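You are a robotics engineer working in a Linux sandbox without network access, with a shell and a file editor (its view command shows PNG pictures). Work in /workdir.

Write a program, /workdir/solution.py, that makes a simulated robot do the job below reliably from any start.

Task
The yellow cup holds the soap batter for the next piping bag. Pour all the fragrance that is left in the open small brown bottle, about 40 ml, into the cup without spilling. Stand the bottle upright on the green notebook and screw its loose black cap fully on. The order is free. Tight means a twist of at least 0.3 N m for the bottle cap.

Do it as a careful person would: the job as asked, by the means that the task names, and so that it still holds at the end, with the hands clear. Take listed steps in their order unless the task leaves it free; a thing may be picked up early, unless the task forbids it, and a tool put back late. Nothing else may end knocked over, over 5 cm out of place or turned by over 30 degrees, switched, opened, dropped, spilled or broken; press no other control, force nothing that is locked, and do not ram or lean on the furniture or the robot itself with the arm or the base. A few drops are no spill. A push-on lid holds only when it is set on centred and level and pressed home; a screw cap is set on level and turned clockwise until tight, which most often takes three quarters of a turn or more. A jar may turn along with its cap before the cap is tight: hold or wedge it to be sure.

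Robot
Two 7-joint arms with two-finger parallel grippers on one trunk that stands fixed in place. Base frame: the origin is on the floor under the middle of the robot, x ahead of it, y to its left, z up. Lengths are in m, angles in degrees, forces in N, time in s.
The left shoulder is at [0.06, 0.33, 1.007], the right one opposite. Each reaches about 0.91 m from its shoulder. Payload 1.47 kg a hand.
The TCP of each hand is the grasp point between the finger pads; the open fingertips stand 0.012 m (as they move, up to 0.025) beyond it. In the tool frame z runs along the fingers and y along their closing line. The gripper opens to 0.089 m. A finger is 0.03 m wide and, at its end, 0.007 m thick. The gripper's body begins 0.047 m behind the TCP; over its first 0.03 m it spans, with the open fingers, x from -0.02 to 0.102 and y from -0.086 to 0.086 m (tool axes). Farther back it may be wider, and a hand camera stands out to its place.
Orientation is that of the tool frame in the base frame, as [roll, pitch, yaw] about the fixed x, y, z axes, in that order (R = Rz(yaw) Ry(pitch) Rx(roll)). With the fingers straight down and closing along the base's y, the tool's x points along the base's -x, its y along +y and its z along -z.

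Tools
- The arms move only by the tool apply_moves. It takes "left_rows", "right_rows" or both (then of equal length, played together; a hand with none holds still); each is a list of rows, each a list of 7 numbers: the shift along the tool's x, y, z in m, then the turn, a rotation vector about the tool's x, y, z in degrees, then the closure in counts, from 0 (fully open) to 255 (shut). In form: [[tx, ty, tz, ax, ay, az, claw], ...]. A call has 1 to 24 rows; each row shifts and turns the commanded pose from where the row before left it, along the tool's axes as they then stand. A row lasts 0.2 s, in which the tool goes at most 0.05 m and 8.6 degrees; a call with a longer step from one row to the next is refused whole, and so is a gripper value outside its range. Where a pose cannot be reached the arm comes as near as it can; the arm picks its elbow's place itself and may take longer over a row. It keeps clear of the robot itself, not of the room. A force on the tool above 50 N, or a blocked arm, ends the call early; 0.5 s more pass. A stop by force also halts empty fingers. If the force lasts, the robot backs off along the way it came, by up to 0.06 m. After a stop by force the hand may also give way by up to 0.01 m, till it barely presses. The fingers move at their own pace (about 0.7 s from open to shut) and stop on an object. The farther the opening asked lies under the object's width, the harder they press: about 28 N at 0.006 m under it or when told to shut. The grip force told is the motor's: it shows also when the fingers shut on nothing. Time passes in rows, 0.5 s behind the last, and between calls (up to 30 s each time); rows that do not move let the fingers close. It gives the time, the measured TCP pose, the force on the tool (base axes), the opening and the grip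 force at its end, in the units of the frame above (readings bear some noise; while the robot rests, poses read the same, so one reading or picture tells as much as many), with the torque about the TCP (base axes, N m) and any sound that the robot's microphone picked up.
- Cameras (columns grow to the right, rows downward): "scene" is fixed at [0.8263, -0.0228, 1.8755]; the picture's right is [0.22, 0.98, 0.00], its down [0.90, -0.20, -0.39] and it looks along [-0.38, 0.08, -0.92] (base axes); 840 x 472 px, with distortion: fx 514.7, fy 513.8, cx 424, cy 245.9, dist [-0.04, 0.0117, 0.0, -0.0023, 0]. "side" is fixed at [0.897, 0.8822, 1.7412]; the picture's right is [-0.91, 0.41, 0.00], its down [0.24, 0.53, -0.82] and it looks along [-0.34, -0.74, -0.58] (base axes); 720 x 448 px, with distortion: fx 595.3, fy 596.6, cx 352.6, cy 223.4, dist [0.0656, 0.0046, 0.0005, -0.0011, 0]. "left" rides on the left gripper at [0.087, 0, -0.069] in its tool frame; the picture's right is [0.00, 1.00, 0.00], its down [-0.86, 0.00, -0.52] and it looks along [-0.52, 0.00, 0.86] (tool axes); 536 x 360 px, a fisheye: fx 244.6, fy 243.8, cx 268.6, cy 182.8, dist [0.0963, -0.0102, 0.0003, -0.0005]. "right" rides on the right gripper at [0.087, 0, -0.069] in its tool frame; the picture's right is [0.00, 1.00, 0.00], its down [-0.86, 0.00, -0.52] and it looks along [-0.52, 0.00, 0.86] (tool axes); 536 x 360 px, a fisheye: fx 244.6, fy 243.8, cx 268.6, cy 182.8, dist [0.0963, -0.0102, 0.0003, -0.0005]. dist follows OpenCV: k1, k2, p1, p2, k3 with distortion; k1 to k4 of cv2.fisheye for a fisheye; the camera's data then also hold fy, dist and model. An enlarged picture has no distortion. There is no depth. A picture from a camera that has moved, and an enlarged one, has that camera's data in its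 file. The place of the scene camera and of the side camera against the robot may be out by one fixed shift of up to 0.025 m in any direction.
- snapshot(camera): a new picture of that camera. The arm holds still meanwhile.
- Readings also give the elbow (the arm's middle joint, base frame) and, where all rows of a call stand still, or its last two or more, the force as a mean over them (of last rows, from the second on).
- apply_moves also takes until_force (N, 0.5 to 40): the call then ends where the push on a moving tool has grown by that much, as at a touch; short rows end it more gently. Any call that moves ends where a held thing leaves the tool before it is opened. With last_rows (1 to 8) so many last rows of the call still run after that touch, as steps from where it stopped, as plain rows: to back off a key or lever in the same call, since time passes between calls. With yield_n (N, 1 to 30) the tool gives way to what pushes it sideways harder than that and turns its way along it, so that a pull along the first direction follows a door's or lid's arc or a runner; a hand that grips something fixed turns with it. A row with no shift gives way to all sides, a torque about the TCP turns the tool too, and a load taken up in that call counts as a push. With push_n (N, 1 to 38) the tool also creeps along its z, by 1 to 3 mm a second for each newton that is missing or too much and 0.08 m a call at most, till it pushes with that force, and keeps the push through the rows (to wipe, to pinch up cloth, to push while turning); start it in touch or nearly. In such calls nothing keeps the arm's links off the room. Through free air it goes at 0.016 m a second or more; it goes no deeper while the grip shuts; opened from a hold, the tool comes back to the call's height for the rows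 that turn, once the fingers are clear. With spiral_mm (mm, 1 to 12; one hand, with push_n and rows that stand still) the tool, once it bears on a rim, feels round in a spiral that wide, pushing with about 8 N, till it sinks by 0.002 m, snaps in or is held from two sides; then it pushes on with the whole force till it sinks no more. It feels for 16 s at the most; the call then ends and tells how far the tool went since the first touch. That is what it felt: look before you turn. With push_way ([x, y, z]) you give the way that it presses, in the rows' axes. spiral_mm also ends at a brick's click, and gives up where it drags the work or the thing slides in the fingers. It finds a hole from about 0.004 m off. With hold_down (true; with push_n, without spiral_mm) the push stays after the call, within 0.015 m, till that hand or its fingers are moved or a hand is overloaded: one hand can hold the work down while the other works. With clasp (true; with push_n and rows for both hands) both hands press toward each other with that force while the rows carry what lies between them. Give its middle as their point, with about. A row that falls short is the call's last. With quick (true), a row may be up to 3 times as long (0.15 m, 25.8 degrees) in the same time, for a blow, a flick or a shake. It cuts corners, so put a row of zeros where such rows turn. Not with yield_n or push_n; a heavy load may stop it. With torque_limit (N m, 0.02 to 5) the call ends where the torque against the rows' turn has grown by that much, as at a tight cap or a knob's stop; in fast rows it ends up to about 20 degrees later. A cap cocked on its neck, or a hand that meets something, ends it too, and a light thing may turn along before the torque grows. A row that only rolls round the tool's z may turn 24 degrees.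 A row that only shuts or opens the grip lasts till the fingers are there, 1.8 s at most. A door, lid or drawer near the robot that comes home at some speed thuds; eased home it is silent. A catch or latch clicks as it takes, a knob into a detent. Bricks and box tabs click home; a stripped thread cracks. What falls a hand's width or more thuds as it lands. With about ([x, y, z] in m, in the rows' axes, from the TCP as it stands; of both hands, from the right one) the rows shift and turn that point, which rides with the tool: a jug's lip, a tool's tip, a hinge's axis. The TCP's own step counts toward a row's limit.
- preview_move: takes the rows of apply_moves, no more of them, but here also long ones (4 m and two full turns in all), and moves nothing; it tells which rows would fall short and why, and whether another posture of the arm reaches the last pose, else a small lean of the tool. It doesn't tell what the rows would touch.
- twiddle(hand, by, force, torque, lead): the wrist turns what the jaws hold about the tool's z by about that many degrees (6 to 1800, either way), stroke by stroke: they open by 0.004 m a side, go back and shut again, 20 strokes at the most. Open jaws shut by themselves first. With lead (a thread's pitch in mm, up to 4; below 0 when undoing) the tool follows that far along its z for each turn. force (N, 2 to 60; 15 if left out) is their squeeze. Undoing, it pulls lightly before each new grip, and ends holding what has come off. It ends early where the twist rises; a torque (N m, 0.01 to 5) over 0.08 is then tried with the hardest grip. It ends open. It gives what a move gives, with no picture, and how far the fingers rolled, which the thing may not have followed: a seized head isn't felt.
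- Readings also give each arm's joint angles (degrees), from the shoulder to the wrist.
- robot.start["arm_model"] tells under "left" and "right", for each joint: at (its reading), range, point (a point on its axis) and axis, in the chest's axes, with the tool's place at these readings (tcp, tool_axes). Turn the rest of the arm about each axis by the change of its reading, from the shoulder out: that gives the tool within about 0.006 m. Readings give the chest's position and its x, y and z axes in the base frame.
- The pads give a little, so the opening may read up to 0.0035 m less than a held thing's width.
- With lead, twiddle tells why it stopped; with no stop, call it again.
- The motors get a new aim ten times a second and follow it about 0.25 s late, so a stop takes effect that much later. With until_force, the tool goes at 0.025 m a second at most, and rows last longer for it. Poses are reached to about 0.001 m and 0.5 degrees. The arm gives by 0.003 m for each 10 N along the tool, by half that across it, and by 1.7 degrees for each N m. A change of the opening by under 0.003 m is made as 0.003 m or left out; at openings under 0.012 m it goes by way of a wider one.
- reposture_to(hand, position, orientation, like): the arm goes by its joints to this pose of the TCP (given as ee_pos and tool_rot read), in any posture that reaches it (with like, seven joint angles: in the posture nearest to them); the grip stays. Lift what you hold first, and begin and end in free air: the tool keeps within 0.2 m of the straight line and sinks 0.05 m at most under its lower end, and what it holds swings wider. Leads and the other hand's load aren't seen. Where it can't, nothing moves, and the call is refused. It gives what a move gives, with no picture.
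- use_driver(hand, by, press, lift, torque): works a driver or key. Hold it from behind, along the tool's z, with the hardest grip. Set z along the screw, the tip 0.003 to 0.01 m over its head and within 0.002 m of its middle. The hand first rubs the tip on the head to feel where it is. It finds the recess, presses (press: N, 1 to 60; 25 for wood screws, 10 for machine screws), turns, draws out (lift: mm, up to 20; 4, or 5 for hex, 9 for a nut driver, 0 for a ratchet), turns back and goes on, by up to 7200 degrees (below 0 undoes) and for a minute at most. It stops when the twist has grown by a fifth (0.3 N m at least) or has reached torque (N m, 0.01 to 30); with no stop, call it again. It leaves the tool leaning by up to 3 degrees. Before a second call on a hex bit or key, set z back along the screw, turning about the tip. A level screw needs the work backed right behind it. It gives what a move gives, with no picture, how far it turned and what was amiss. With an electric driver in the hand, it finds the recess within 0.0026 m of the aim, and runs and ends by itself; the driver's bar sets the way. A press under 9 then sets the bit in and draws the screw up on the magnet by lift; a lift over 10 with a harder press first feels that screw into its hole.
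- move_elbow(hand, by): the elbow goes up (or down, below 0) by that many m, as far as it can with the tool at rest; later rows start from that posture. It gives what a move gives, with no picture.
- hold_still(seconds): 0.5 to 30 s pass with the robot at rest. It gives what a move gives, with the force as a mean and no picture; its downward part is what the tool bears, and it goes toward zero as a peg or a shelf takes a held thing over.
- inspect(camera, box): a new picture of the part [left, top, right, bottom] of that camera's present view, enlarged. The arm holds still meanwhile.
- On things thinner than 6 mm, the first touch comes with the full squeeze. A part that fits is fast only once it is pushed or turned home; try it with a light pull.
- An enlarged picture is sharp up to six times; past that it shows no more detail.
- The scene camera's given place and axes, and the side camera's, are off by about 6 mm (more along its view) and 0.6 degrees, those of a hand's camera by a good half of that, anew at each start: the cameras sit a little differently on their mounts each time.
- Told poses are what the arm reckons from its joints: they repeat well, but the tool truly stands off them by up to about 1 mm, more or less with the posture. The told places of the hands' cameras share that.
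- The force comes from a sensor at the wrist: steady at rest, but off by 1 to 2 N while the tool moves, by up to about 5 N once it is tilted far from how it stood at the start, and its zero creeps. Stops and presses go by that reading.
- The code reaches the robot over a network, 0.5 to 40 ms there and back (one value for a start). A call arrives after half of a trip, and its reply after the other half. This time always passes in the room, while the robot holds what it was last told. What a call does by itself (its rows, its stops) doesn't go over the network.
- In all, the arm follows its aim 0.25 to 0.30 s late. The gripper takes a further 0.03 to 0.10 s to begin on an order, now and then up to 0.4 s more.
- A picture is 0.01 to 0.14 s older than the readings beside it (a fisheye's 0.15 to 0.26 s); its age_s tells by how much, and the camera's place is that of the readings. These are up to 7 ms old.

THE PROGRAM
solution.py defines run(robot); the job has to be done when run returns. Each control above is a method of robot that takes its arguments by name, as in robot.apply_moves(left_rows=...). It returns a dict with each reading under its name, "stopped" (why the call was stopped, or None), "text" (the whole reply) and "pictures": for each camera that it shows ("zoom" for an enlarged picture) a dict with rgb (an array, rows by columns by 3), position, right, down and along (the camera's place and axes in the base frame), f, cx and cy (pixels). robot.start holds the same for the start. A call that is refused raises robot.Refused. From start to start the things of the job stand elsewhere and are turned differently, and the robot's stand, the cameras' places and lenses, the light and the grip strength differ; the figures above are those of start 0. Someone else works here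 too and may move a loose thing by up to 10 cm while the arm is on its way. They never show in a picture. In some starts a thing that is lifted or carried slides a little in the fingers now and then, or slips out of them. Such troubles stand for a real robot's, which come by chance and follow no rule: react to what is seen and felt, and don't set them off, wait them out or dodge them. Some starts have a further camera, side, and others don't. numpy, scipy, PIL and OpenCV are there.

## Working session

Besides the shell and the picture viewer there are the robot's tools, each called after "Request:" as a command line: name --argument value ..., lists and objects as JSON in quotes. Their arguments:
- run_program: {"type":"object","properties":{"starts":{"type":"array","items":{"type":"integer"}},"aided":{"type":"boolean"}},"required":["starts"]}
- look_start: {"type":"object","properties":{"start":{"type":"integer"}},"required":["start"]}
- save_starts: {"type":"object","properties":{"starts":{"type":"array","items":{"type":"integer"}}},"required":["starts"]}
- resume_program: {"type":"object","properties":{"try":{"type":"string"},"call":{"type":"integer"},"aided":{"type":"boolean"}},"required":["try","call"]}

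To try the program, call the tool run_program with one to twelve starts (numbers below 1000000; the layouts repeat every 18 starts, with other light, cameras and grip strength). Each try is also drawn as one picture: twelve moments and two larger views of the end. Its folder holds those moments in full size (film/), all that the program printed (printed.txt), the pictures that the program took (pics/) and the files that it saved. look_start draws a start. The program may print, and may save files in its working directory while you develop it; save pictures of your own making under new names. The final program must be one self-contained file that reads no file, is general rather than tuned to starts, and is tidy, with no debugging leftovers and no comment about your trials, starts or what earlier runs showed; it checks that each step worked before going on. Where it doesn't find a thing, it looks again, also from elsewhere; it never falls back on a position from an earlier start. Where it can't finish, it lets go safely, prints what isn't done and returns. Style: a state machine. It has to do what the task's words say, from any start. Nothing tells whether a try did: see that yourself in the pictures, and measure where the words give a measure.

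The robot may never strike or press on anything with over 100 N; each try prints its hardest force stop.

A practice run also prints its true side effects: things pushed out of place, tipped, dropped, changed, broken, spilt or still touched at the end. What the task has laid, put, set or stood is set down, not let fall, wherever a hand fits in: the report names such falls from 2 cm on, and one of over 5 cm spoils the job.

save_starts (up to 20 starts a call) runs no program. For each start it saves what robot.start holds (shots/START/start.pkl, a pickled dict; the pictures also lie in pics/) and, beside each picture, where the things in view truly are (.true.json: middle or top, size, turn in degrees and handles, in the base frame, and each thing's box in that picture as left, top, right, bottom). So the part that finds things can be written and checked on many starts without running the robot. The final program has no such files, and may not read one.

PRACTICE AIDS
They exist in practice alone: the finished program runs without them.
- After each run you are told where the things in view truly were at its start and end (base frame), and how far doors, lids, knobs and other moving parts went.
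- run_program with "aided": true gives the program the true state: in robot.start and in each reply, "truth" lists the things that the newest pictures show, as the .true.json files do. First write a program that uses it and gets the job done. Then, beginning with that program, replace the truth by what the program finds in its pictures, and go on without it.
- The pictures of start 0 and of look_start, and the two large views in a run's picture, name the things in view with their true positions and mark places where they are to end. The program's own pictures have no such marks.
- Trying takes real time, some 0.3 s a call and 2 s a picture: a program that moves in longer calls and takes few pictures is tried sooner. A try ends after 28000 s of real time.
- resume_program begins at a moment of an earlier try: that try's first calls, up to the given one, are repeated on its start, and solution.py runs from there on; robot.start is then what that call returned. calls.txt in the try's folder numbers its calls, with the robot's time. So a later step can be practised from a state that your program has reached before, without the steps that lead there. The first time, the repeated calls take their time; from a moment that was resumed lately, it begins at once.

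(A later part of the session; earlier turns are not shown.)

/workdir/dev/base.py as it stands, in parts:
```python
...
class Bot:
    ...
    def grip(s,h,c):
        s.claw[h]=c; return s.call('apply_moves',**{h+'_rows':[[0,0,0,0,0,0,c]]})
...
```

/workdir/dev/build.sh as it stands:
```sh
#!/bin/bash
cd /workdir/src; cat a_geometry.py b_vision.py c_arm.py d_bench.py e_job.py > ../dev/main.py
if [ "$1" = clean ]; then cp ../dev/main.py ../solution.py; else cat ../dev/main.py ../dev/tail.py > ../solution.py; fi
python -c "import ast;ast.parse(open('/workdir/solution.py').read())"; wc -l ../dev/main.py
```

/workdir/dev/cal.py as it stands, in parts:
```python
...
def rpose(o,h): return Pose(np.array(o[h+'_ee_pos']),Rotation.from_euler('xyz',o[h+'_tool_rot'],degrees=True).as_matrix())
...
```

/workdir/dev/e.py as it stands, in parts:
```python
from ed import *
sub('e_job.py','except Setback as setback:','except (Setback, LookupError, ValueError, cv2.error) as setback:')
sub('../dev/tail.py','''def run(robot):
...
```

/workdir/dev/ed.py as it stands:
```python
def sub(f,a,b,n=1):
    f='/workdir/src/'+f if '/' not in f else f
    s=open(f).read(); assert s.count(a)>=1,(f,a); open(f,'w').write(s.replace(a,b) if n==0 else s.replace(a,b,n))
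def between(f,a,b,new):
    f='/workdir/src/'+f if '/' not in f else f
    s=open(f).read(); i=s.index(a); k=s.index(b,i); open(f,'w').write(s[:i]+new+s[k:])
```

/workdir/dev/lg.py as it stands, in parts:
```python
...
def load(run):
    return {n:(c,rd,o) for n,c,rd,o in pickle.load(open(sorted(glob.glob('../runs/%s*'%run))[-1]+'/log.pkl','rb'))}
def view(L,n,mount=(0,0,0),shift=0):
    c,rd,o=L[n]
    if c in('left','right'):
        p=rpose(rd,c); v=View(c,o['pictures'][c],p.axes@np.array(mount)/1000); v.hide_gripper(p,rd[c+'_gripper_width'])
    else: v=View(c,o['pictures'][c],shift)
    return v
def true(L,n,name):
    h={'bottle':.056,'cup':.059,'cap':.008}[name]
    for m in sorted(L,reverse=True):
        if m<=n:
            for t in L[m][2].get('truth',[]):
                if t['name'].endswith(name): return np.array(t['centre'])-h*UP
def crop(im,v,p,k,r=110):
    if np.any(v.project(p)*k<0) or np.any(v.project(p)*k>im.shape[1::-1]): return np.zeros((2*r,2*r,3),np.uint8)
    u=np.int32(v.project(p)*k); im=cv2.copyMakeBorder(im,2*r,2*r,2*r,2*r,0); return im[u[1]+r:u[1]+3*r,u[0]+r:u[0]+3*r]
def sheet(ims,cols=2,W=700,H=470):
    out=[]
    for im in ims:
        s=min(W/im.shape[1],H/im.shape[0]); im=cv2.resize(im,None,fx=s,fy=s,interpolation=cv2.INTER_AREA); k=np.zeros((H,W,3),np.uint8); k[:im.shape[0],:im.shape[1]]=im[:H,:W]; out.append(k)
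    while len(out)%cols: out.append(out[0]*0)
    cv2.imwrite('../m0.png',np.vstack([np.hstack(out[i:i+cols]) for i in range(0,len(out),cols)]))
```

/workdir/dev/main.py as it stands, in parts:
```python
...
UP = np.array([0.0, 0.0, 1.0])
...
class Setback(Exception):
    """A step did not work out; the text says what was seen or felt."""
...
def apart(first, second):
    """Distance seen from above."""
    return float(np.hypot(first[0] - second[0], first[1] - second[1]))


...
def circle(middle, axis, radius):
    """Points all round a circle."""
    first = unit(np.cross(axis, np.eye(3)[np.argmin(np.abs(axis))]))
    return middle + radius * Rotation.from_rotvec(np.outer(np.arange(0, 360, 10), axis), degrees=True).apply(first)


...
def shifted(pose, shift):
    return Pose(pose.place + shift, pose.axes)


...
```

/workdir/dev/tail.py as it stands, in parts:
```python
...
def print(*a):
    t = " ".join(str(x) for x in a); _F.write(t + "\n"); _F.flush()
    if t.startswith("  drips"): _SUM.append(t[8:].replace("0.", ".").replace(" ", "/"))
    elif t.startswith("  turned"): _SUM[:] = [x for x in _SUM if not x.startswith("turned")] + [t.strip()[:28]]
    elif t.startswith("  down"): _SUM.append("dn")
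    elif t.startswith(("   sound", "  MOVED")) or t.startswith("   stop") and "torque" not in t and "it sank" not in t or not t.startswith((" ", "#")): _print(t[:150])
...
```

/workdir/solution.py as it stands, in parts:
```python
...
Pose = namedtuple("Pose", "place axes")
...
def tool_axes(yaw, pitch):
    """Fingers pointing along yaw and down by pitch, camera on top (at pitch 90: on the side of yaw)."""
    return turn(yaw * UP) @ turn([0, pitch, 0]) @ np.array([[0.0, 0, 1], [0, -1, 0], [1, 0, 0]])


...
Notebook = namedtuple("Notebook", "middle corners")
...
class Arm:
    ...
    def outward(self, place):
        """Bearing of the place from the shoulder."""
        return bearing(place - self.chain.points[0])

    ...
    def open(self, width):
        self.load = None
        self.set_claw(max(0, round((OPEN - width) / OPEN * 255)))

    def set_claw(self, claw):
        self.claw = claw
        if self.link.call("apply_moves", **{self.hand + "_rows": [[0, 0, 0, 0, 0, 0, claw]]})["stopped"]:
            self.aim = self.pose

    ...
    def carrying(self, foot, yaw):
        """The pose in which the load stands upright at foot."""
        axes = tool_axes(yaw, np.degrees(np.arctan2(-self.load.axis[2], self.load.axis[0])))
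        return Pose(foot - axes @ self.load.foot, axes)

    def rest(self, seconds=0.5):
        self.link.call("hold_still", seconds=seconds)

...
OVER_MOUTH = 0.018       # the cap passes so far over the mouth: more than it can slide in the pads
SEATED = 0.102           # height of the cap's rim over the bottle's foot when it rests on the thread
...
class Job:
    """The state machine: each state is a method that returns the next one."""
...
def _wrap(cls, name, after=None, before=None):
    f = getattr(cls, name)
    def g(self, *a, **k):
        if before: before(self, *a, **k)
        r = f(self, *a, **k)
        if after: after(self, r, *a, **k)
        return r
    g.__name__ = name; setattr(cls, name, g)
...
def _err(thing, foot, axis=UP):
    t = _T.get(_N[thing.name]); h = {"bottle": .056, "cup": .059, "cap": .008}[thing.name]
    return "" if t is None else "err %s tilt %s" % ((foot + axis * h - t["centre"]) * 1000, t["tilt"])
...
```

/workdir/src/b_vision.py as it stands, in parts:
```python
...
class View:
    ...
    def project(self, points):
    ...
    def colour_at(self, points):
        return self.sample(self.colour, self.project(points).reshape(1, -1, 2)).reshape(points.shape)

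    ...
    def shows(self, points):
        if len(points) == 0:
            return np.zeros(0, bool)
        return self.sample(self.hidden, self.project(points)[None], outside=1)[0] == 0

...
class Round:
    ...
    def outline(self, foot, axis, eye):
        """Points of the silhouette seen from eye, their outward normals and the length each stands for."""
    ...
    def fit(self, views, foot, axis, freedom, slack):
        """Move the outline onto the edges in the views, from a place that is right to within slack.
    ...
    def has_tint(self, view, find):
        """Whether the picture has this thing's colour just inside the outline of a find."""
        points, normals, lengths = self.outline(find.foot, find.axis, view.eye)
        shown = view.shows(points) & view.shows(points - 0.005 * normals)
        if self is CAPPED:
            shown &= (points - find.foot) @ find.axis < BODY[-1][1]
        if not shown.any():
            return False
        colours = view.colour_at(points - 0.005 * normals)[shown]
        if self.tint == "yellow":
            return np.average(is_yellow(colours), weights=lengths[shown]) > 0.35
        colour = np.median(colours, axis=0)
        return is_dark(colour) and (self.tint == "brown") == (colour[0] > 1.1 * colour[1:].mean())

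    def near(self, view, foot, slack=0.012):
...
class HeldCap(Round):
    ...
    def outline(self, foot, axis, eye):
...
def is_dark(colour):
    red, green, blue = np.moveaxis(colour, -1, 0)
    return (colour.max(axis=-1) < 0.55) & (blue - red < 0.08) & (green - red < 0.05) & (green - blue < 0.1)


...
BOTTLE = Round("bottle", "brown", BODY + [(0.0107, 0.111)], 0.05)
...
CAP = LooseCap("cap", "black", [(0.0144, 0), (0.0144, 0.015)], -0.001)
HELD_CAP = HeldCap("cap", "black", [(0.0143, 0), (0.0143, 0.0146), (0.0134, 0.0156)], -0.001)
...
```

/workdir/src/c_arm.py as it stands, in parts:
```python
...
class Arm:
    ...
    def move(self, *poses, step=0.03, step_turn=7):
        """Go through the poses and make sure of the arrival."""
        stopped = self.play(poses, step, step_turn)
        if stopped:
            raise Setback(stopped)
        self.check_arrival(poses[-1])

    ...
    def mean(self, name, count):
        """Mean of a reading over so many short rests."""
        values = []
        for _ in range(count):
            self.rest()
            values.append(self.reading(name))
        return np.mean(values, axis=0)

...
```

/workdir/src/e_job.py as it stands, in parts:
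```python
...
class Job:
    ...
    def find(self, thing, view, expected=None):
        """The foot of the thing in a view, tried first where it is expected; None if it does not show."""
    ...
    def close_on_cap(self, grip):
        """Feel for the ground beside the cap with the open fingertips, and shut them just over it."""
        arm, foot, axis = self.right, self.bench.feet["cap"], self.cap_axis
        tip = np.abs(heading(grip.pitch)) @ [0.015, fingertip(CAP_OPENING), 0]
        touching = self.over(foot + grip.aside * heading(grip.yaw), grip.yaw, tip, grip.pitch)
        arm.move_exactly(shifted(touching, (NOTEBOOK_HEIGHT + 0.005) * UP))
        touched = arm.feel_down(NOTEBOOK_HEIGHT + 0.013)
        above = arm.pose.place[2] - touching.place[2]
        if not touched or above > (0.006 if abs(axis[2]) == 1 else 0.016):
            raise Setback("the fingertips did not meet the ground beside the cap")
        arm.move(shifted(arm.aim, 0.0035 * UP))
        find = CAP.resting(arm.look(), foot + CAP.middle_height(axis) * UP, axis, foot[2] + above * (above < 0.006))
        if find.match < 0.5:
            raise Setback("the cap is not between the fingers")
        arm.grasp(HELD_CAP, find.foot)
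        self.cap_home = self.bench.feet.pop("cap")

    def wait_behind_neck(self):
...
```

```bash
cd /workdir/runs; cat 045_start11/trace.txt | grep -v "  turn "; for s in 10 12 17; do echo == $s; sed -n '/# renew/,/# screw_cap/p' 045_start$s/trace.txt; done
```

```text
# begin 0 t 0.0
# recover 0 t 0.0
# survey 4 t 14.7
  find cap scene  False
# take_bottle 9 t 17.1
  confirm bottle err [-1.0  0.5  0.0] tilt 0
  confirm bottle err [ 0.6 -0.8  0.0] tilt 0
  confirm bottle err [ 0.3 -0.5  0.0] tilt 0
  height 0.9005 True [1.2 2.2 3.8] 0.83
  confirm bottle err [-0.8 -0.8  0.5] tilt 0
# carry_to_cup 30 t 35.9
  grip 33 l [-59.3  -0.0  30.0] 20 err [-0.8 -1.0  1.6] tilt 0 w 0.0477
  feel True z 0.9676 foot 0.9016
  down {'cup': [687, 192, 901], 'cap': [551, 3, 901], 'bottle': [640, 91, 901]}
carry_to_cup: the bottle is not where it was seen
# recover 38 t 43.8
# survey 43 t 51.0
  find cap scene err [0.7 3.3 0.5] tilt 0 False
# take_bottle 48 t 53.4
  confirm bottle err [ 0.6 -1.1  0.5] tilt 0
  confirm bottle err [ 1.6 -0.7  0.5] tilt 0
  confirm bottle err [ 1.0 -0.8  0.5] tilt 0
  confirm bottle err [-0.2 -0.9  0.5] tilt 0
# carry_to_cup 70 t 72.7
  grip 73 l [-44.9   0.0  24.2] 20 err [-0.1 -0.9  0.9] tilt 0 w 0.0477
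# pour 82 t 81.5
  confirm cup err [-1.6 -0.9  0.5] tilt 0
  grip 93 l [-47.4   1.2  28.0] 20 err [-1.9  3.0 -1.2] tilt 76 w 0.0477
  grip 96 l [-47.4   1.2  28.0] 20 err [-1.9  3.2 -0.6] tilt 92 w 0.0477
  grip 99 l [-47.4   1.2  28.0] 20 err [-2.1  2.9  0.6] tilt 106 w 0.0477
  grip 102 l [-45.4   1.0  24.3] 20 err [-2.5 -0.4  0.1] tilt 125 w 0.0477
# carry_to_notebook 124 t 133.1
  feel True z 0.9637 foot 0.9126
  down {'cup': [684, 191, 901], 'cap': [551, 3, 901], 'bottle': [551, -313, 914]}
# recover 155 t 162.7
# survey 160 t 171.8
  find cap scene err [0.7 3.3 0.5] tilt 0 False
# take_cap 164 t 174.2
  confirm cap err [-2.1  1.8  0.5] tilt 0 [ 0.0  0.0 10.0]
  feel True z 0.9236 
# carry_cap 183 t 192.2
# hold_bottle 185 t 199.4
  confirm bottle err [-0.8 -0.9  0.5] tilt 0
  confirm bottle err [-1.3 -0.2  0.5] tilt 0
  confirm bottle err [-1.2  0.1  0.5] tilt 0
# renew_cap_grip 202 t 216.0
  cap fit (array([ 0.3, -0.4, -1.2]), '0.76 0.55')
  grip 204 r [-0.1 -0.0 25.4] 90 err [-2.3  2.0  0.6] tilt 0 w 0.0288
# seat_cap 204 t 217.0
  grip 210 l [-45.0   0.4  19.0] 15 err [-1.6 -0.3  0.7] tilt 0 w 0.0464
  cap fit (array([-1.0,  0.5, -2.5]), '0.93 0.57')
  grip 210 r [-0.9  0.5 22.9] 90 err [-2.7  1.0  0.4] tilt 0 w 0.0288
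  feel True z 1.0481 foot 1.0252
  spiral stopped in row 5 (right hand): it sank and bears again, or is held from two sides; the commanded pose is now the measured one [0.55, -0.3099, 1.0382] [0.1, -1.0, 0.7] [-0.002, 0.0021, -0.0096] 237.9
   stop 216 stopped in row 5 (right hand): it sank and bears again, or is held from two sides; the com
# screw_cap 218 t 239.9
   stop 255 stopped in row 16 (right hand): the torque grew by the amount asked; the commanded pose is
The cap is tight at 0.43 N m, after 351 degrees.
# recover 270 t 313.4
  feel True z 0.9620 foot 0.9136
  down {'bottle': [549, -312, 914], 'cup': [686, 197, 901]}
# survey 283 t 335.1
The job is done.
cpu 14 dn dn SP dn
== 10
# renew_cap_grip 161 t 179.3
  cap fit (array([0.4, 0.1, 5.7]), '1.00 0.59')
  grip 163 r [ 1.2  0.1 31.8] 90 err [-0.7  0.5  0.9] tilt 0 w 0.0288
  feel True z 0.9326 foot 0.9008
  down {'bottle': [459, -204, 912], 'cup': [536, 309, 899], 'cap': [588, -223, 899]}
  feel True z 0.9229 
# seat_cap 173 t 191.7
  grip 179 l [-45.4  -0.4  19.8] 15 err [-0.7  0.8 -0.7] tilt 0 w 0.0461
  cap fit (array([-0.6, -0.4,  1.9]), '0.99 0.61')
  grip 179 r [-0.1 -0.4 27.5] 90 err [-1.0  1.3 -1.1] tilt 0 w 0.0284
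  feel True z 1.0409 foot 1.0134
# screw_cap 185 t 208.4
== 12
# renew_cap_grip 157 t 176.7
  cap fit (array([ 3.5,  0.8, -5.5]), '0.84 0.51')
  grip 159 r [ 4.5  0.8 20.1] 90 err [-0.1 -0.8  6.2] tilt 0 w 0.0289
  feel True z 0.9260 foot 0.9059
  down {'bottle': [574, -230, 913], 'cup': [626, 263, 900], 'cap': [708, -229, 900]}
  feel True z 0.9232 
# seat_cap 169 t 189.6
  grip 175 l [-45.5   0.8  19.9] 15 err [-1.1  0.3  0.3] tilt 0 w 0.0475
  cap fit (array([1.6, 0.8, 0.1]), '1.00 0.57')
  grip 175 r [-1.9  0.8 25.8] 90 err [-1.8 -0.6 -0.7] tilt 0 w 0.0284
  feel True z 1.0402 foot 1.0144
# screw_cap 181 t 206.5
== 17
# renew_cap_grip 148 t 167.7
  cap fit (array([ 5.4,  0.8, -7.7]), '0.79 0.51')
  grip 150 r [ 5.9  0.8 17.9] 90 err [ 0.9 -1.3  8.2] tilt 0 w 0.0287
  feel True z 0.9261 foot 0.9082
  down {'bottle': [549, -219, 912], 'cup': [587, 147, 899], 'cap': [701, -226, 899]}
  feel True z 0.9228 
# seat_cap 161 t 181.2
  grip 167 l [-45.4   0.2  20.0] 15 err [-3.0  0.2 -0.7] tilt 0 w 0.0465
  cap fit (array([0.9, 0.9, 1.6]), '1.00 0.57')
  grip 167 r [-6.0  0.9 27.6] 90 err [-3.7  0.6 -1.9] tilt 0 w 0.0287
  feel True z 1.0410 foot 1.0134
# screw_cap 174 t 199.1
```

```bash
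cd /workdir/runs && ls -ld --time-style=+%H:%M 04[1-5]* | awk '{print $6,$7}' | tr '\n' ';'; cd ../dev; cat > s1.py <<'E'
from lg import *
ims=[]
for s in (12,17,11):
    L=load('045_start%d'%s)
    rs=[n for n in sorted(L) if n>0 and L[n][0]=='right' and L[n][1]['right_gripper_width']<0.035]
    n=rs[0]; foot,axis,ml,mr,bot=L[-n][2]
    v=view(L,n,mr*1000); c=true(L,n,'cap'); p=rpose(L[n][1],'right')
    im=np.clip(255*(v.rgb[:,:,::-1]/255.)**0.6,0,255).astype(np.uint8); k=4
    im=cv2.resize(im,None,fx=k,fy=k,interpolation=cv2.INTER_CUBIC); im0=im.copy()
    f=HELD_CAP.fit([v],p.place+p.axes@[0,0,.026],UP,np.array([[*0.012*p.axes[:,0],0,0,0],[*0.012*p.axes[:,2],0,0,0],[*0.001*p.axes[:,1],0,0,0]]),0.005); print(p.axes.T@(f.foot-p.place)*1000,f.match,f.seen,v.white)
    for ft,col in((p.place+p.axes@foot,(0,0,255)),(f.foot,(0,255,255))):
        pts=HELD_CAP.outline(ft,UP,v.eye)[0]
        for q in v.project(pts[v.shows(pts)]): cv2.circle(im,np.int32((q+.5)*k).tolist(),1,col,-1)
    ims+=[crop(im,v,c+.008*UP,k,r=200),crop(cv2.resize(np.dstack([np.uint8(np.clip(v.brightness*200,0,255))]*3),None,fx=k,fy=k),v,c+.008*UP,k,r=200)]
L=load('045_start11'); n=38; v=view(L,n); ims.append(v.rgb[:,:,::-1].astype(np.uint8))
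sheet(ims,cols=4,W=400,H=400)
E
python s1.py
```

```text
19:12 041_start0;19:09 041_start1;19:11 041_start2;19:35 042_start0;19:38 043_start0;20:02 044_start3;20:02 044_start4;20:01 044_start5;20:01 044_start6;20:10 044_start7;20:02 044_start8;20:46 045_start10;20:51 045_start11;20:54 045_start12;20:57 045_start13;20:45 045_start14;21:02 045_start15;20:48 045_start16;20:54 045_start17;20:36 045_start9;[ 4.6  0.7 19.9] 0.8377072391699674 0.505773852523087 [132. 141. 147.]
[ 5.9  0.8 17.9] 0.7904215205656558 0.5063960257920762 [153. 155. 157.]
[ 7.7 -0.3 13.9] 0.7508685506900378 0.47433628535504113 [141. 143. 141.]
```

View /workdir/m0.png

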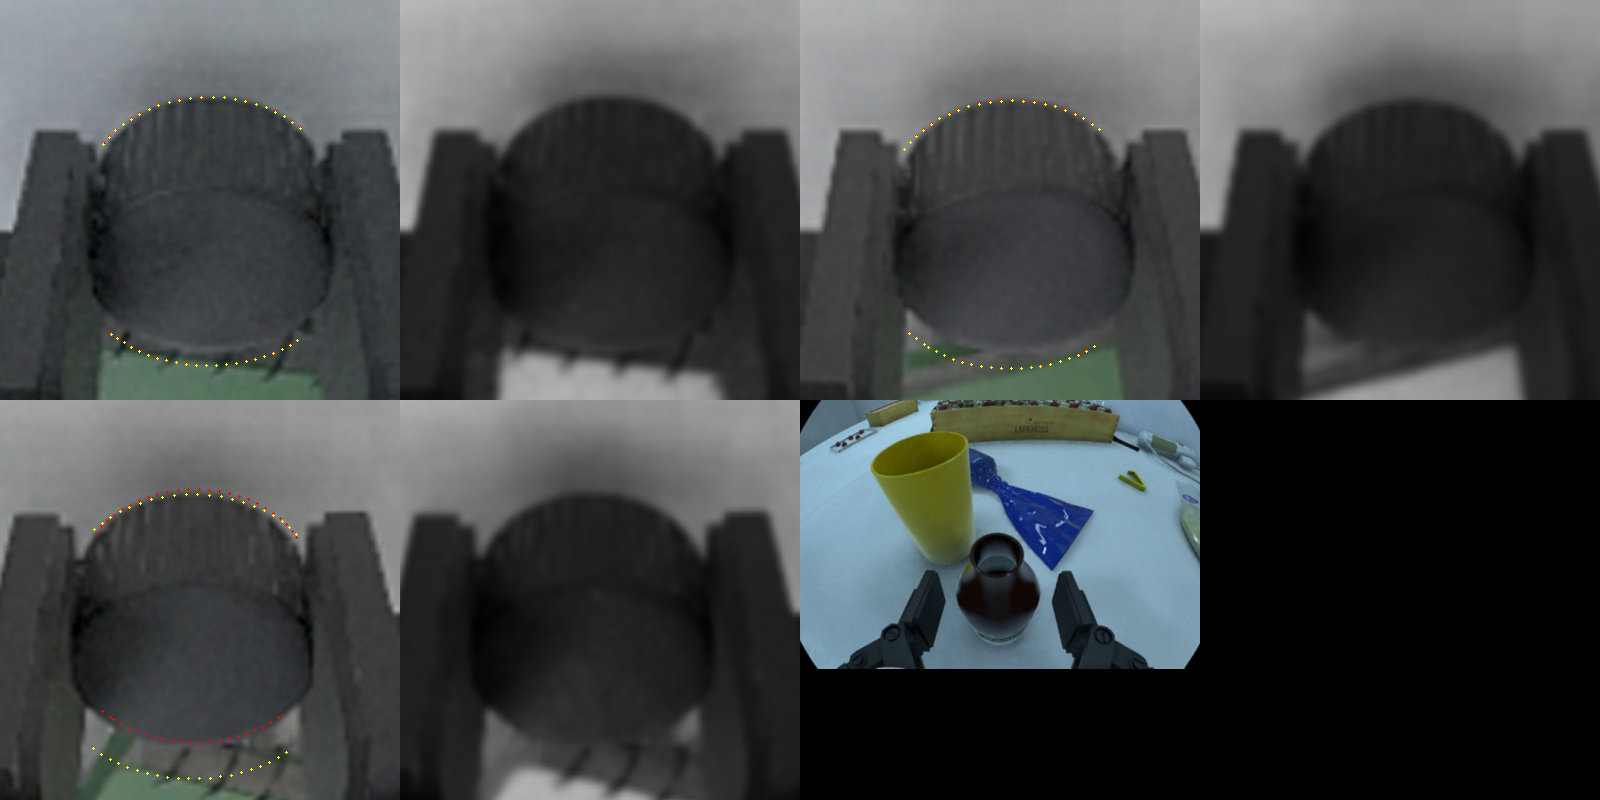

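```bash
cd /workdir/dev; cat > s3.py <<'E'
from lg import *
L=load('045_start11'); n=38
foot,axis,ml,mr,bot=L[-33][2]
v=view(L,n,ml*1000); f0=np.array([.640,.091,.9005])
fr=np.eye(3,6)*[[.03],[.03],[.001]]
f=BOTTLE.fit([v],f0,UP,fr,.012); print(f, true(L,n,'bottle')*1000,BOTTLE.has_tint(v,f))
points, normals, lengths = BOTTLE.outline(f.foot, f.axis, v.eye)
c=v.colour_at(points-.005*normals); np.set_printoptions(precision=2); print(np.median(c,axis=0), v.white); print(np.c_[points[:,2]-.9,c][::4])
E
python s3.py
```

```text
Find(foot=array([0.6, 0.1, 0.9]), axis=array([0., 0., 1.]), match=0.8770262418440106, seen=1.0) [641.  92. 900.] False
[0.2 0.2 0.2] [134. 169. 189.]
[[0.07 0.11 0.04 0.03]
 [0.07 0.11 0.03 0.02]
 [0.07 0.13 0.07 0.05]
 [0.07 0.3  0.28 0.27]
 [0.07 0.12 0.05 0.02]
 [0.07 0.11 0.05 0.03]
 [0.08 0.47 0.46 0.46]
 [0.08 0.31 0.28 0.28]
 [0.11 0.35 0.37 0.37]
 [0.11 0.25 0.26 0.26]
 [0.11 0.2  0.21 0.21]
 [0.11 0.2  0.2  0.21]
 [0.11 0.18 0.19 0.2 ]
 [0.11 0.17 0.18 0.19]
 [0.11 0.17 0.18 0.19]
 [0.11 0.2  0.2  0.21]
 [0.11 0.2  0.21 0.21]
 [0.11 0.26 0.26 0.27]
 [0.11 0.32 0.33 0.34]
 [0.06 0.21 0.19 0.19]
 [0.06 0.12 0.08 0.07]
 [0.07 0.1  0.04 0.02]
 [0.06 0.22 0.21 0.22]
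 [0.06 0.16 0.14 0.14]
 [0.07 0.09 0.04 0.03]
 [0.08 0.47 0.46 0.46]
 [0.08 0.38 0.36 0.35]
 [0.11 0.43 0.45 0.45]]
```

```bash
cd /workdir/dev; cat > s4.py <<'E'
from lg import *
import os
out={'bottle':[], 'cap':[]}
for d in sorted(glob.glob('../runs/04[145]_*')):
    L=load(os.path.basename(d))
    for n in sorted(L):
        if n<0 or L[n][0]=='right' : continue
        ts={t['name'].split()[-1]:t for t in L[n][2].get('truth',[])}
        for name,th in (('bottle',BOTTLE),('cap',CAP)):
            if name in ts and ts[name].get('tilt',0)<3 and ts[name]['centre'][2]<(0.975 if name=='bottle' else .91) and (L[n][1]['left_gripper_width']>.06):
                if name=='cap' and L[n][0]=='left': continue
                v=view(L,n); f=th.fit([v],true(L,n,name),UP,np.eye(3,6)*[[.03],[.03],[.001]],.012)
                if f.match<.7 or f.seen<.5: continue
                p,nm,_=th.outline(f.foot,UP,v.eye); sh=v.shows(p)&v.shows(p-.005*nm); c=v.colour_at(p-.005*nm)[sh]; r=c[:,0]/np.maximum(c[:,1:].mean(axis=1),.01)
                m=np.median(c,axis=0); out[name].append((L[n][0]=='left',m[0]/m[1:].mean(),np.percentile(r,75),np.percentile(r,85),m.max()))
np.set_printoptions(precision=2)
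for k,a in out.items():
    a=np.array(a)
    for l in (0,1):
        b=a[a[:,0]==l]
        if len(b): print(k,l,len(b)); print(np.percentile(b[:,1:],[0,2,10,50,90,100],axis=0).T)
E
python s4.py
```

```text
bottle 0 167
[[0.99 1.03 1.22 1.3  1.48 1.7 ]
 [1.2  1.25 1.27 1.37 1.51 2.87]
 [1.23 1.26 1.3  1.43 1.76 3.34]
 [0.16 0.17 0.2  0.25 0.31 0.33]]
bottle 1 122
[[0.98 1.18 1.35 1.52 3.46 4.25]
 [1.25 1.46 1.69 2.47 3.34 3.79]
 [1.31 1.52 1.89 3.12 3.75 4.53]
 [0.08 0.11 0.12 0.22 0.25 0.28]]
cap 0 34
[[0.92 0.92 0.95 0.98 1.01 1.04]
 [0.92 0.93 0.96 0.99 1.03 1.04]
 [0.93 0.93 0.96 0.99 1.03 1.04]
 [0.14 0.14 0.15 0.18 0.2  0.28]]
```

```bash
cd /workdir/dev && python - <<'E'
from ed import *
sub('b_vision.py','''        colour = np.median(colours, axis=0)
        return is_dark(colour) and (self.tint == "brown") == (colour[0] > 1.1 * colour[1:].mean())
''','''        reddish = np.mean(colours[:, 0] > 1.12 * colours[:, 1:].mean(axis=1)) > 0.25
        return is_dark(np.median(colours, axis=0)) and reddish == (self.tint == "brown")
''')
sub('e_job.py','''            raise Setback("the cap is not between the fingers")
''','''            raise Setback("the cap is not between the fingers")
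        if apart(find.foot, foot) > 0.002:
            arm.move(shifted(arm.aim, (find.foot - foot) * [1, 1, 0]), step=0.005)
''')
E
cd ../runs; grep -l "left the tool\|slipped out\|no longer where\|MOVED\|gone from" 0[0-3]*/trace.txt 04*/trace.txt 030*/printed.txt 2>/dev/null | while read f; do echo "$f: $(grep -h 'left the tool\|slipped out\|no longer where\|MOVED\|gone from' $f | head -2 | cut -c1-110 | tr '\n' '|')"; done; for d in 030*; do echo "$d $(cat $d/printed.txt | tr '\n' '|' | cut -c1-200)"; done; cat ../dev/collect.py
```

```text
029_start100/trace.txt: carry_cap: the held thing left the tool (injected)|   stop 165 stopped in row 9 (right hand): the held thing left the tool; the commanded pose is now the|
029_start101/trace.txt: carry_cap: the held thing left the tool (injected)|
029_start102/trace.txt: seat_cap: the held thing left the tool (injected)|
029_start106/trace.txt:   MOVED {'notebook': Notebook(middle=array([ 0.5, -0.3,  0.9]), corners=array([[ 0.4, -0.3],|
029_start107/trace.txt:   MOVED {'cup': array([0.6, 0.1, 0.9])}|
029_start109/trace.txt:    stop 128 stopped in row 10 (right hand): the held thing left the tool; the commanded pose is now th|recover: stopped in row 10 (right hand): the held thing left the tool; the commanded pose is now the measured |
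030_start112 The cap is tight at 0.43 N m, after 358 degrees.|The job is done.|
030_start113 The cap is tight at 0.42 N m, after 352 degrees.|The job is done.|
030_start114 The cap is tight at 0.41 N m, after 352 degrees.|The job is done.|
030_start115 The cap is tight at 0.42 N m, after 351 degrees.|The job is done.|
030_start116 The cap is tight at 0.42 N m, after 353 degrees.|The job is done.|
030_start117 The cap is tight at 0.43 N m, after 417 degrees.|The job is done.|
030_start118 The cap is tight at 0.43 N m, after 355 degrees.|The job is done.|
030_start119 The cap is tight at 0.42 N m, after 352 degrees.|The job is done.|
030_start120 The cap is tight at 0.42 N m, after 352 degrees.|The job is done.|
030_start121 The cap is tight at 0.42 N m, after 352 degrees.|The job is done.|
030_start122 The cap is tight at 0.43 N m, after 353 degrees.|The job is done.|
030_start123 screw_cap: the right fingers shut to 0.000 m, not on the cap|hold_bottle: the bottle is not where it was seen|hold_bottle: the bottle is not where it was seen|hold_bottle: the bottle is not where it w


import pickle
def run(robot):
    job = Job(robot); job.begin(); job.recover(); job.find_all()
    arm, bench, out = job.right, job.bench, []
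    rng = np.random.default_rng(int(bench.feet["bottle"][0] * 1e5))
    def truth(r):
        t = [t for t in r.get("truth", []) if t["name"] == "bottle cap"]
        return t[0] if t else None
    def shot(cam):
        r = job.link.call("snapshot", camera=cam)
        return dict(pic=r["pictures"][cam], truth=truth(r), pose=tuple(arm.pose), width=arm.width, mount=arm.mount)
    def zoom(cam, place, k):
        v = View(robot.start["pictures"][cam], job.shifts[cam]); u = v.project(place); h, w = v.hidden.shape
        half = np.array([w, h]) / k / 2; u = np.clip(u, half, [w, h] - half)
        r = job.link.call("inspect", camera=cam, box=[int(x) for x in np.r_[u - half, u + half]])
        return dict(pic=r["pictures"]["zoom"], truth=truth(r), shift=job.shifts[cam])
    place = bench.feet.pop("cap") + 0.008 * UP
    try:
      for i in range(7):
        rec = dict(feet=dict(bench.feet), notebook=tuple(bench.notebook), height=bench.height, shifts=job.shifts)
        for cam in job.shifts:
            rec[cam] = shot(cam); rec[cam + "_zoom"] = zoom(cam, place, 6)
        if i == 0: rec["bottle_zoom"] = zoom("scene", bench.feet["bottle"] + 0.1 * UP, 6)
        out.append(rec); rec["place"] = place
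        foot = bench.standing(place); job.hold_yaw = arm.outward(foot) - rng.uniform(50, 110) + (160 if foot[1] < -0.1 and rng.random() < 0.5 else 0)
        plan = job.plan_cap_grip(bench.feet | {"cap": foot})
        if plan is None: break
        (yaw, pitch), joints = plan
        arm.open(OPEN); arm.swing(job.high_over(foot, yaw, pitch), joints); rec["hand"] = []
        for h in (OVER_THINGS, 0.06):
            arm.move(job.over(foot, yaw, h, pitch)); arm.look(); rec["hand"].append(shot("right"))
        rec["truth"] = t = rec["hand"][-1]["truth"]; print(t and t["tilt"], end=" ")
        arm.open(0.05); steep = 90
        for p in (120, 112, 105):
            if job.is_clear(arm, [arm.aim, job.over(foot, yaw, 0.06, p), job.over(foot, yaw, 0.035, p)]): steep = p; break
        tip = np.abs(heading(steep)) @ [0.015, fingertip(0.05), 0]
        arm.move(job.over(foot, yaw, 0.06, steep), job.over(foot, yaw, tip + 0.004, steep)); arm.rest(); rec["hand"].append(shot("right"))
        arm.set_claw(255)
        arm.move(job.over(foot, yaw, 0.07, 90)); arm.rest(); rec["held"] = shot("right")
        arm.move(job.over(foot, yaw, 0.17, 90))
        goal = bench.standing(bench.notebook.middle + [rng.uniform(-0.03, 0.06), rng.uniform(-0.16, 0.1), 0]); goal[0] = min(max(goal[0], bench.edge + 0.11), 0.60)
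        goal[2] = bench.ground(goal, 0.02); y = arm.outward(goal) + rng.choice([-90, -60, -30, 30, 60])
        arm.move(job.over(goal, y, 0.17, 90))
        end = Pose(goal + 0.03 * UP, tool_axes(y, 33))
        for _ in range(5):
            if job.is_clear(arm, [arm.aim, shifted(end, 0.08 * UP), end]): break
            print("nc", end=" "); end = Pose(end.place, tool_axes(arm.outward(goal) + rng.uniform(-90, 90), 33))
        arm.move(shifted(end, 0.08 * UP), end)
        arm.open(0.07); arm.rest(2); arm.move(shifted(end, 0.08 * UP), job.over(goal, y, 0.18, 90)); arm.rest(); print("p", steep, end=" ")
        t = shot("right")["truth"]; job.park(arm)
        for y in (-0.1, -0.35, 0.1):
            if t is None:
                pose = Pose(np.array([0.52, y, 1.12]), tool_axes(-10, 50)); arm.swing(pose, job.posture(arm, pose, SIDE_POSTURE)); arm.rest(); t = shot("right")["truth"]; job.park(arm)
        if t is None: break
        place = np.array(t["centre"])
    except Setback as e: print(e)
    pickle.dump(out, open("caps.pkl", "wb"))
```

```bash
cd /workdir && cat > dev/faults.py <<'E'
_run0 = run
def run(robot):
    b = [t for t in robot.start["truth"] if t["name"] == "fragrance bottle"][0]["centre"]
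    fault = {(599, 31): "drop_low", (719, 13): "drop_wait", (600, 47): "drop_neck", (666, -36): "bottle", (584, -51): "cup", (763, 27): "cap",
             (633, 53): "screw", (763, 52): "ease", (587, 13): "fetch", (687, 7): "notebook", (778, 65): "drop_rise", (692, 66): "drop_bottle",
             (624, 16): "drop_rise", (655, 26): "drop_rise", (640, 126): "drop_rise", (630, 67): "side", (680, 130): "over", (598, 61): "drop_rise"}[(round(b[0] * 1000), round(b[1] * 1000))]
    print("FAULT", fault); once = []
    def first():
        once.append(1); return len(once) == 1
    def drop(arm):
        arm.set_claw(60); arm.rest(1); arm.set_claw(255); raise Setback("the held thing left the tool (injected)")
    def believe(job, name, d):
        job.bench.feet[name] = job.bench.feet[name] + d; job.sighted[name] = job.sighted[name] + d
    if fault not in ("cup", "drop_bottle"): _wrap(Job, "begin", before=lambda job: setattr(job, "poured", True))
    if fault not in ("screw", "ease", "drop_neck"):
        def stop(job): print("reached screwing", _err(CAP, job.bench.feet["bottle"] + SEATED * UP)); job.tight = True; return None
        stop.__name__ = "screw_cap"; Job.screw_cap = stop
    if fault == "drop_low":
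        def f(job):
            if first():
                a = job.right; a.move(a.carrying(job.cap_home + [0, -0.06, 0.029], a.yaw), step=0.015); drop(a)
        _wrap(Job, "carry_cap", before=f)
    if fault == "drop_wait": _wrap(Job, "carry_cap", lambda job, r: first() and drop(job.right))
    if fault == "drop_rise": _wrap(Job, "measure_grips", lambda job, r: first() and drop(job.right))
    if fault == "drop_bottle":
        def f(job, r, arm, *v, **k):
            if first(): arm.set_claw(0); arm.rest(1); arm.load = None; raise Setback("the held thing left the tool (injected)")
        _wrap(Job, "check_grip", f)
    if fault == "drop_neck":
        def f(arm, depth):
            if depth == OVER_MOUTH + 0.017 and first(): drop(arm)
        _wrap(Arm, "feel_down", before=f)
    if fault == "side":
        def f(job):
            if first():
                a = job.right; y = a.outward(job.cap_home) - 60; p = job.cap_home + [-0.02, 0, 0.02]
                a.move(Pose(p + 0.06 * UP, tool_axes(y, 90)), Pose(p + 0.06 * UP, tool_axes(y, 33)), Pose(p + 0.005 * UP, tool_axes(y, 33))); a.open(0.06); a.rest(2); a.move(Pose(p + 0.08 * UP, tool_axes(y, 60))); raise Setback("injected")
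        _wrap(Job, "carry_cap", before=f)
    if fault == "bottle": _wrap(Job, "take_bottle", before=lambda job: first() and believe(job, "bottle", [0.03, 0.05, 0]))
    if fault == "cup": _wrap(Job, "carry_to_cup", before=lambda job: first() and believe(job, "cup", [0.05, 0.06, 0]))
    if fault == "cap": _wrap(Job, "take_cap", before=lambda job: first() and believe(job, "cap", [-0.04, 0.04, 0]))
    if fault == "notebook":
        def f(job):
            if first(): n = job.bench.notebook; job.bench.notebook = Notebook(n.middle + [0.05, 0.06, 0], n.corners + [0.05, 0.06])
        _wrap(Job, "carry_to_notebook", before=f)
    if fault == "screw":
        def f(job, r, *a, **k):
            if job.turned > 100 and first(): raise Setback("injected")
        _wrap(Job, "turn_cap", f)
    if fault == "ease":
        g = Job.turn_cap
        Job.turn_cap = lambda job, *a, **k: g(job, *a, **k) or (job.turned > 100 and first())
    if fault == "fetch":
        g = Job.cap_grips
        Job.cap_grips = lambda job, foot: [grip for grip in g(job, foot) if once or not job.placed or grip.pitch < 70]
        _wrap(Job, "shift_cap", lambda job, r: first())
    _run0(robot)
E
dev/build.sh && cat dev/faults.py >> solution.py
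```

```text
1725 ../dev/main.py
```

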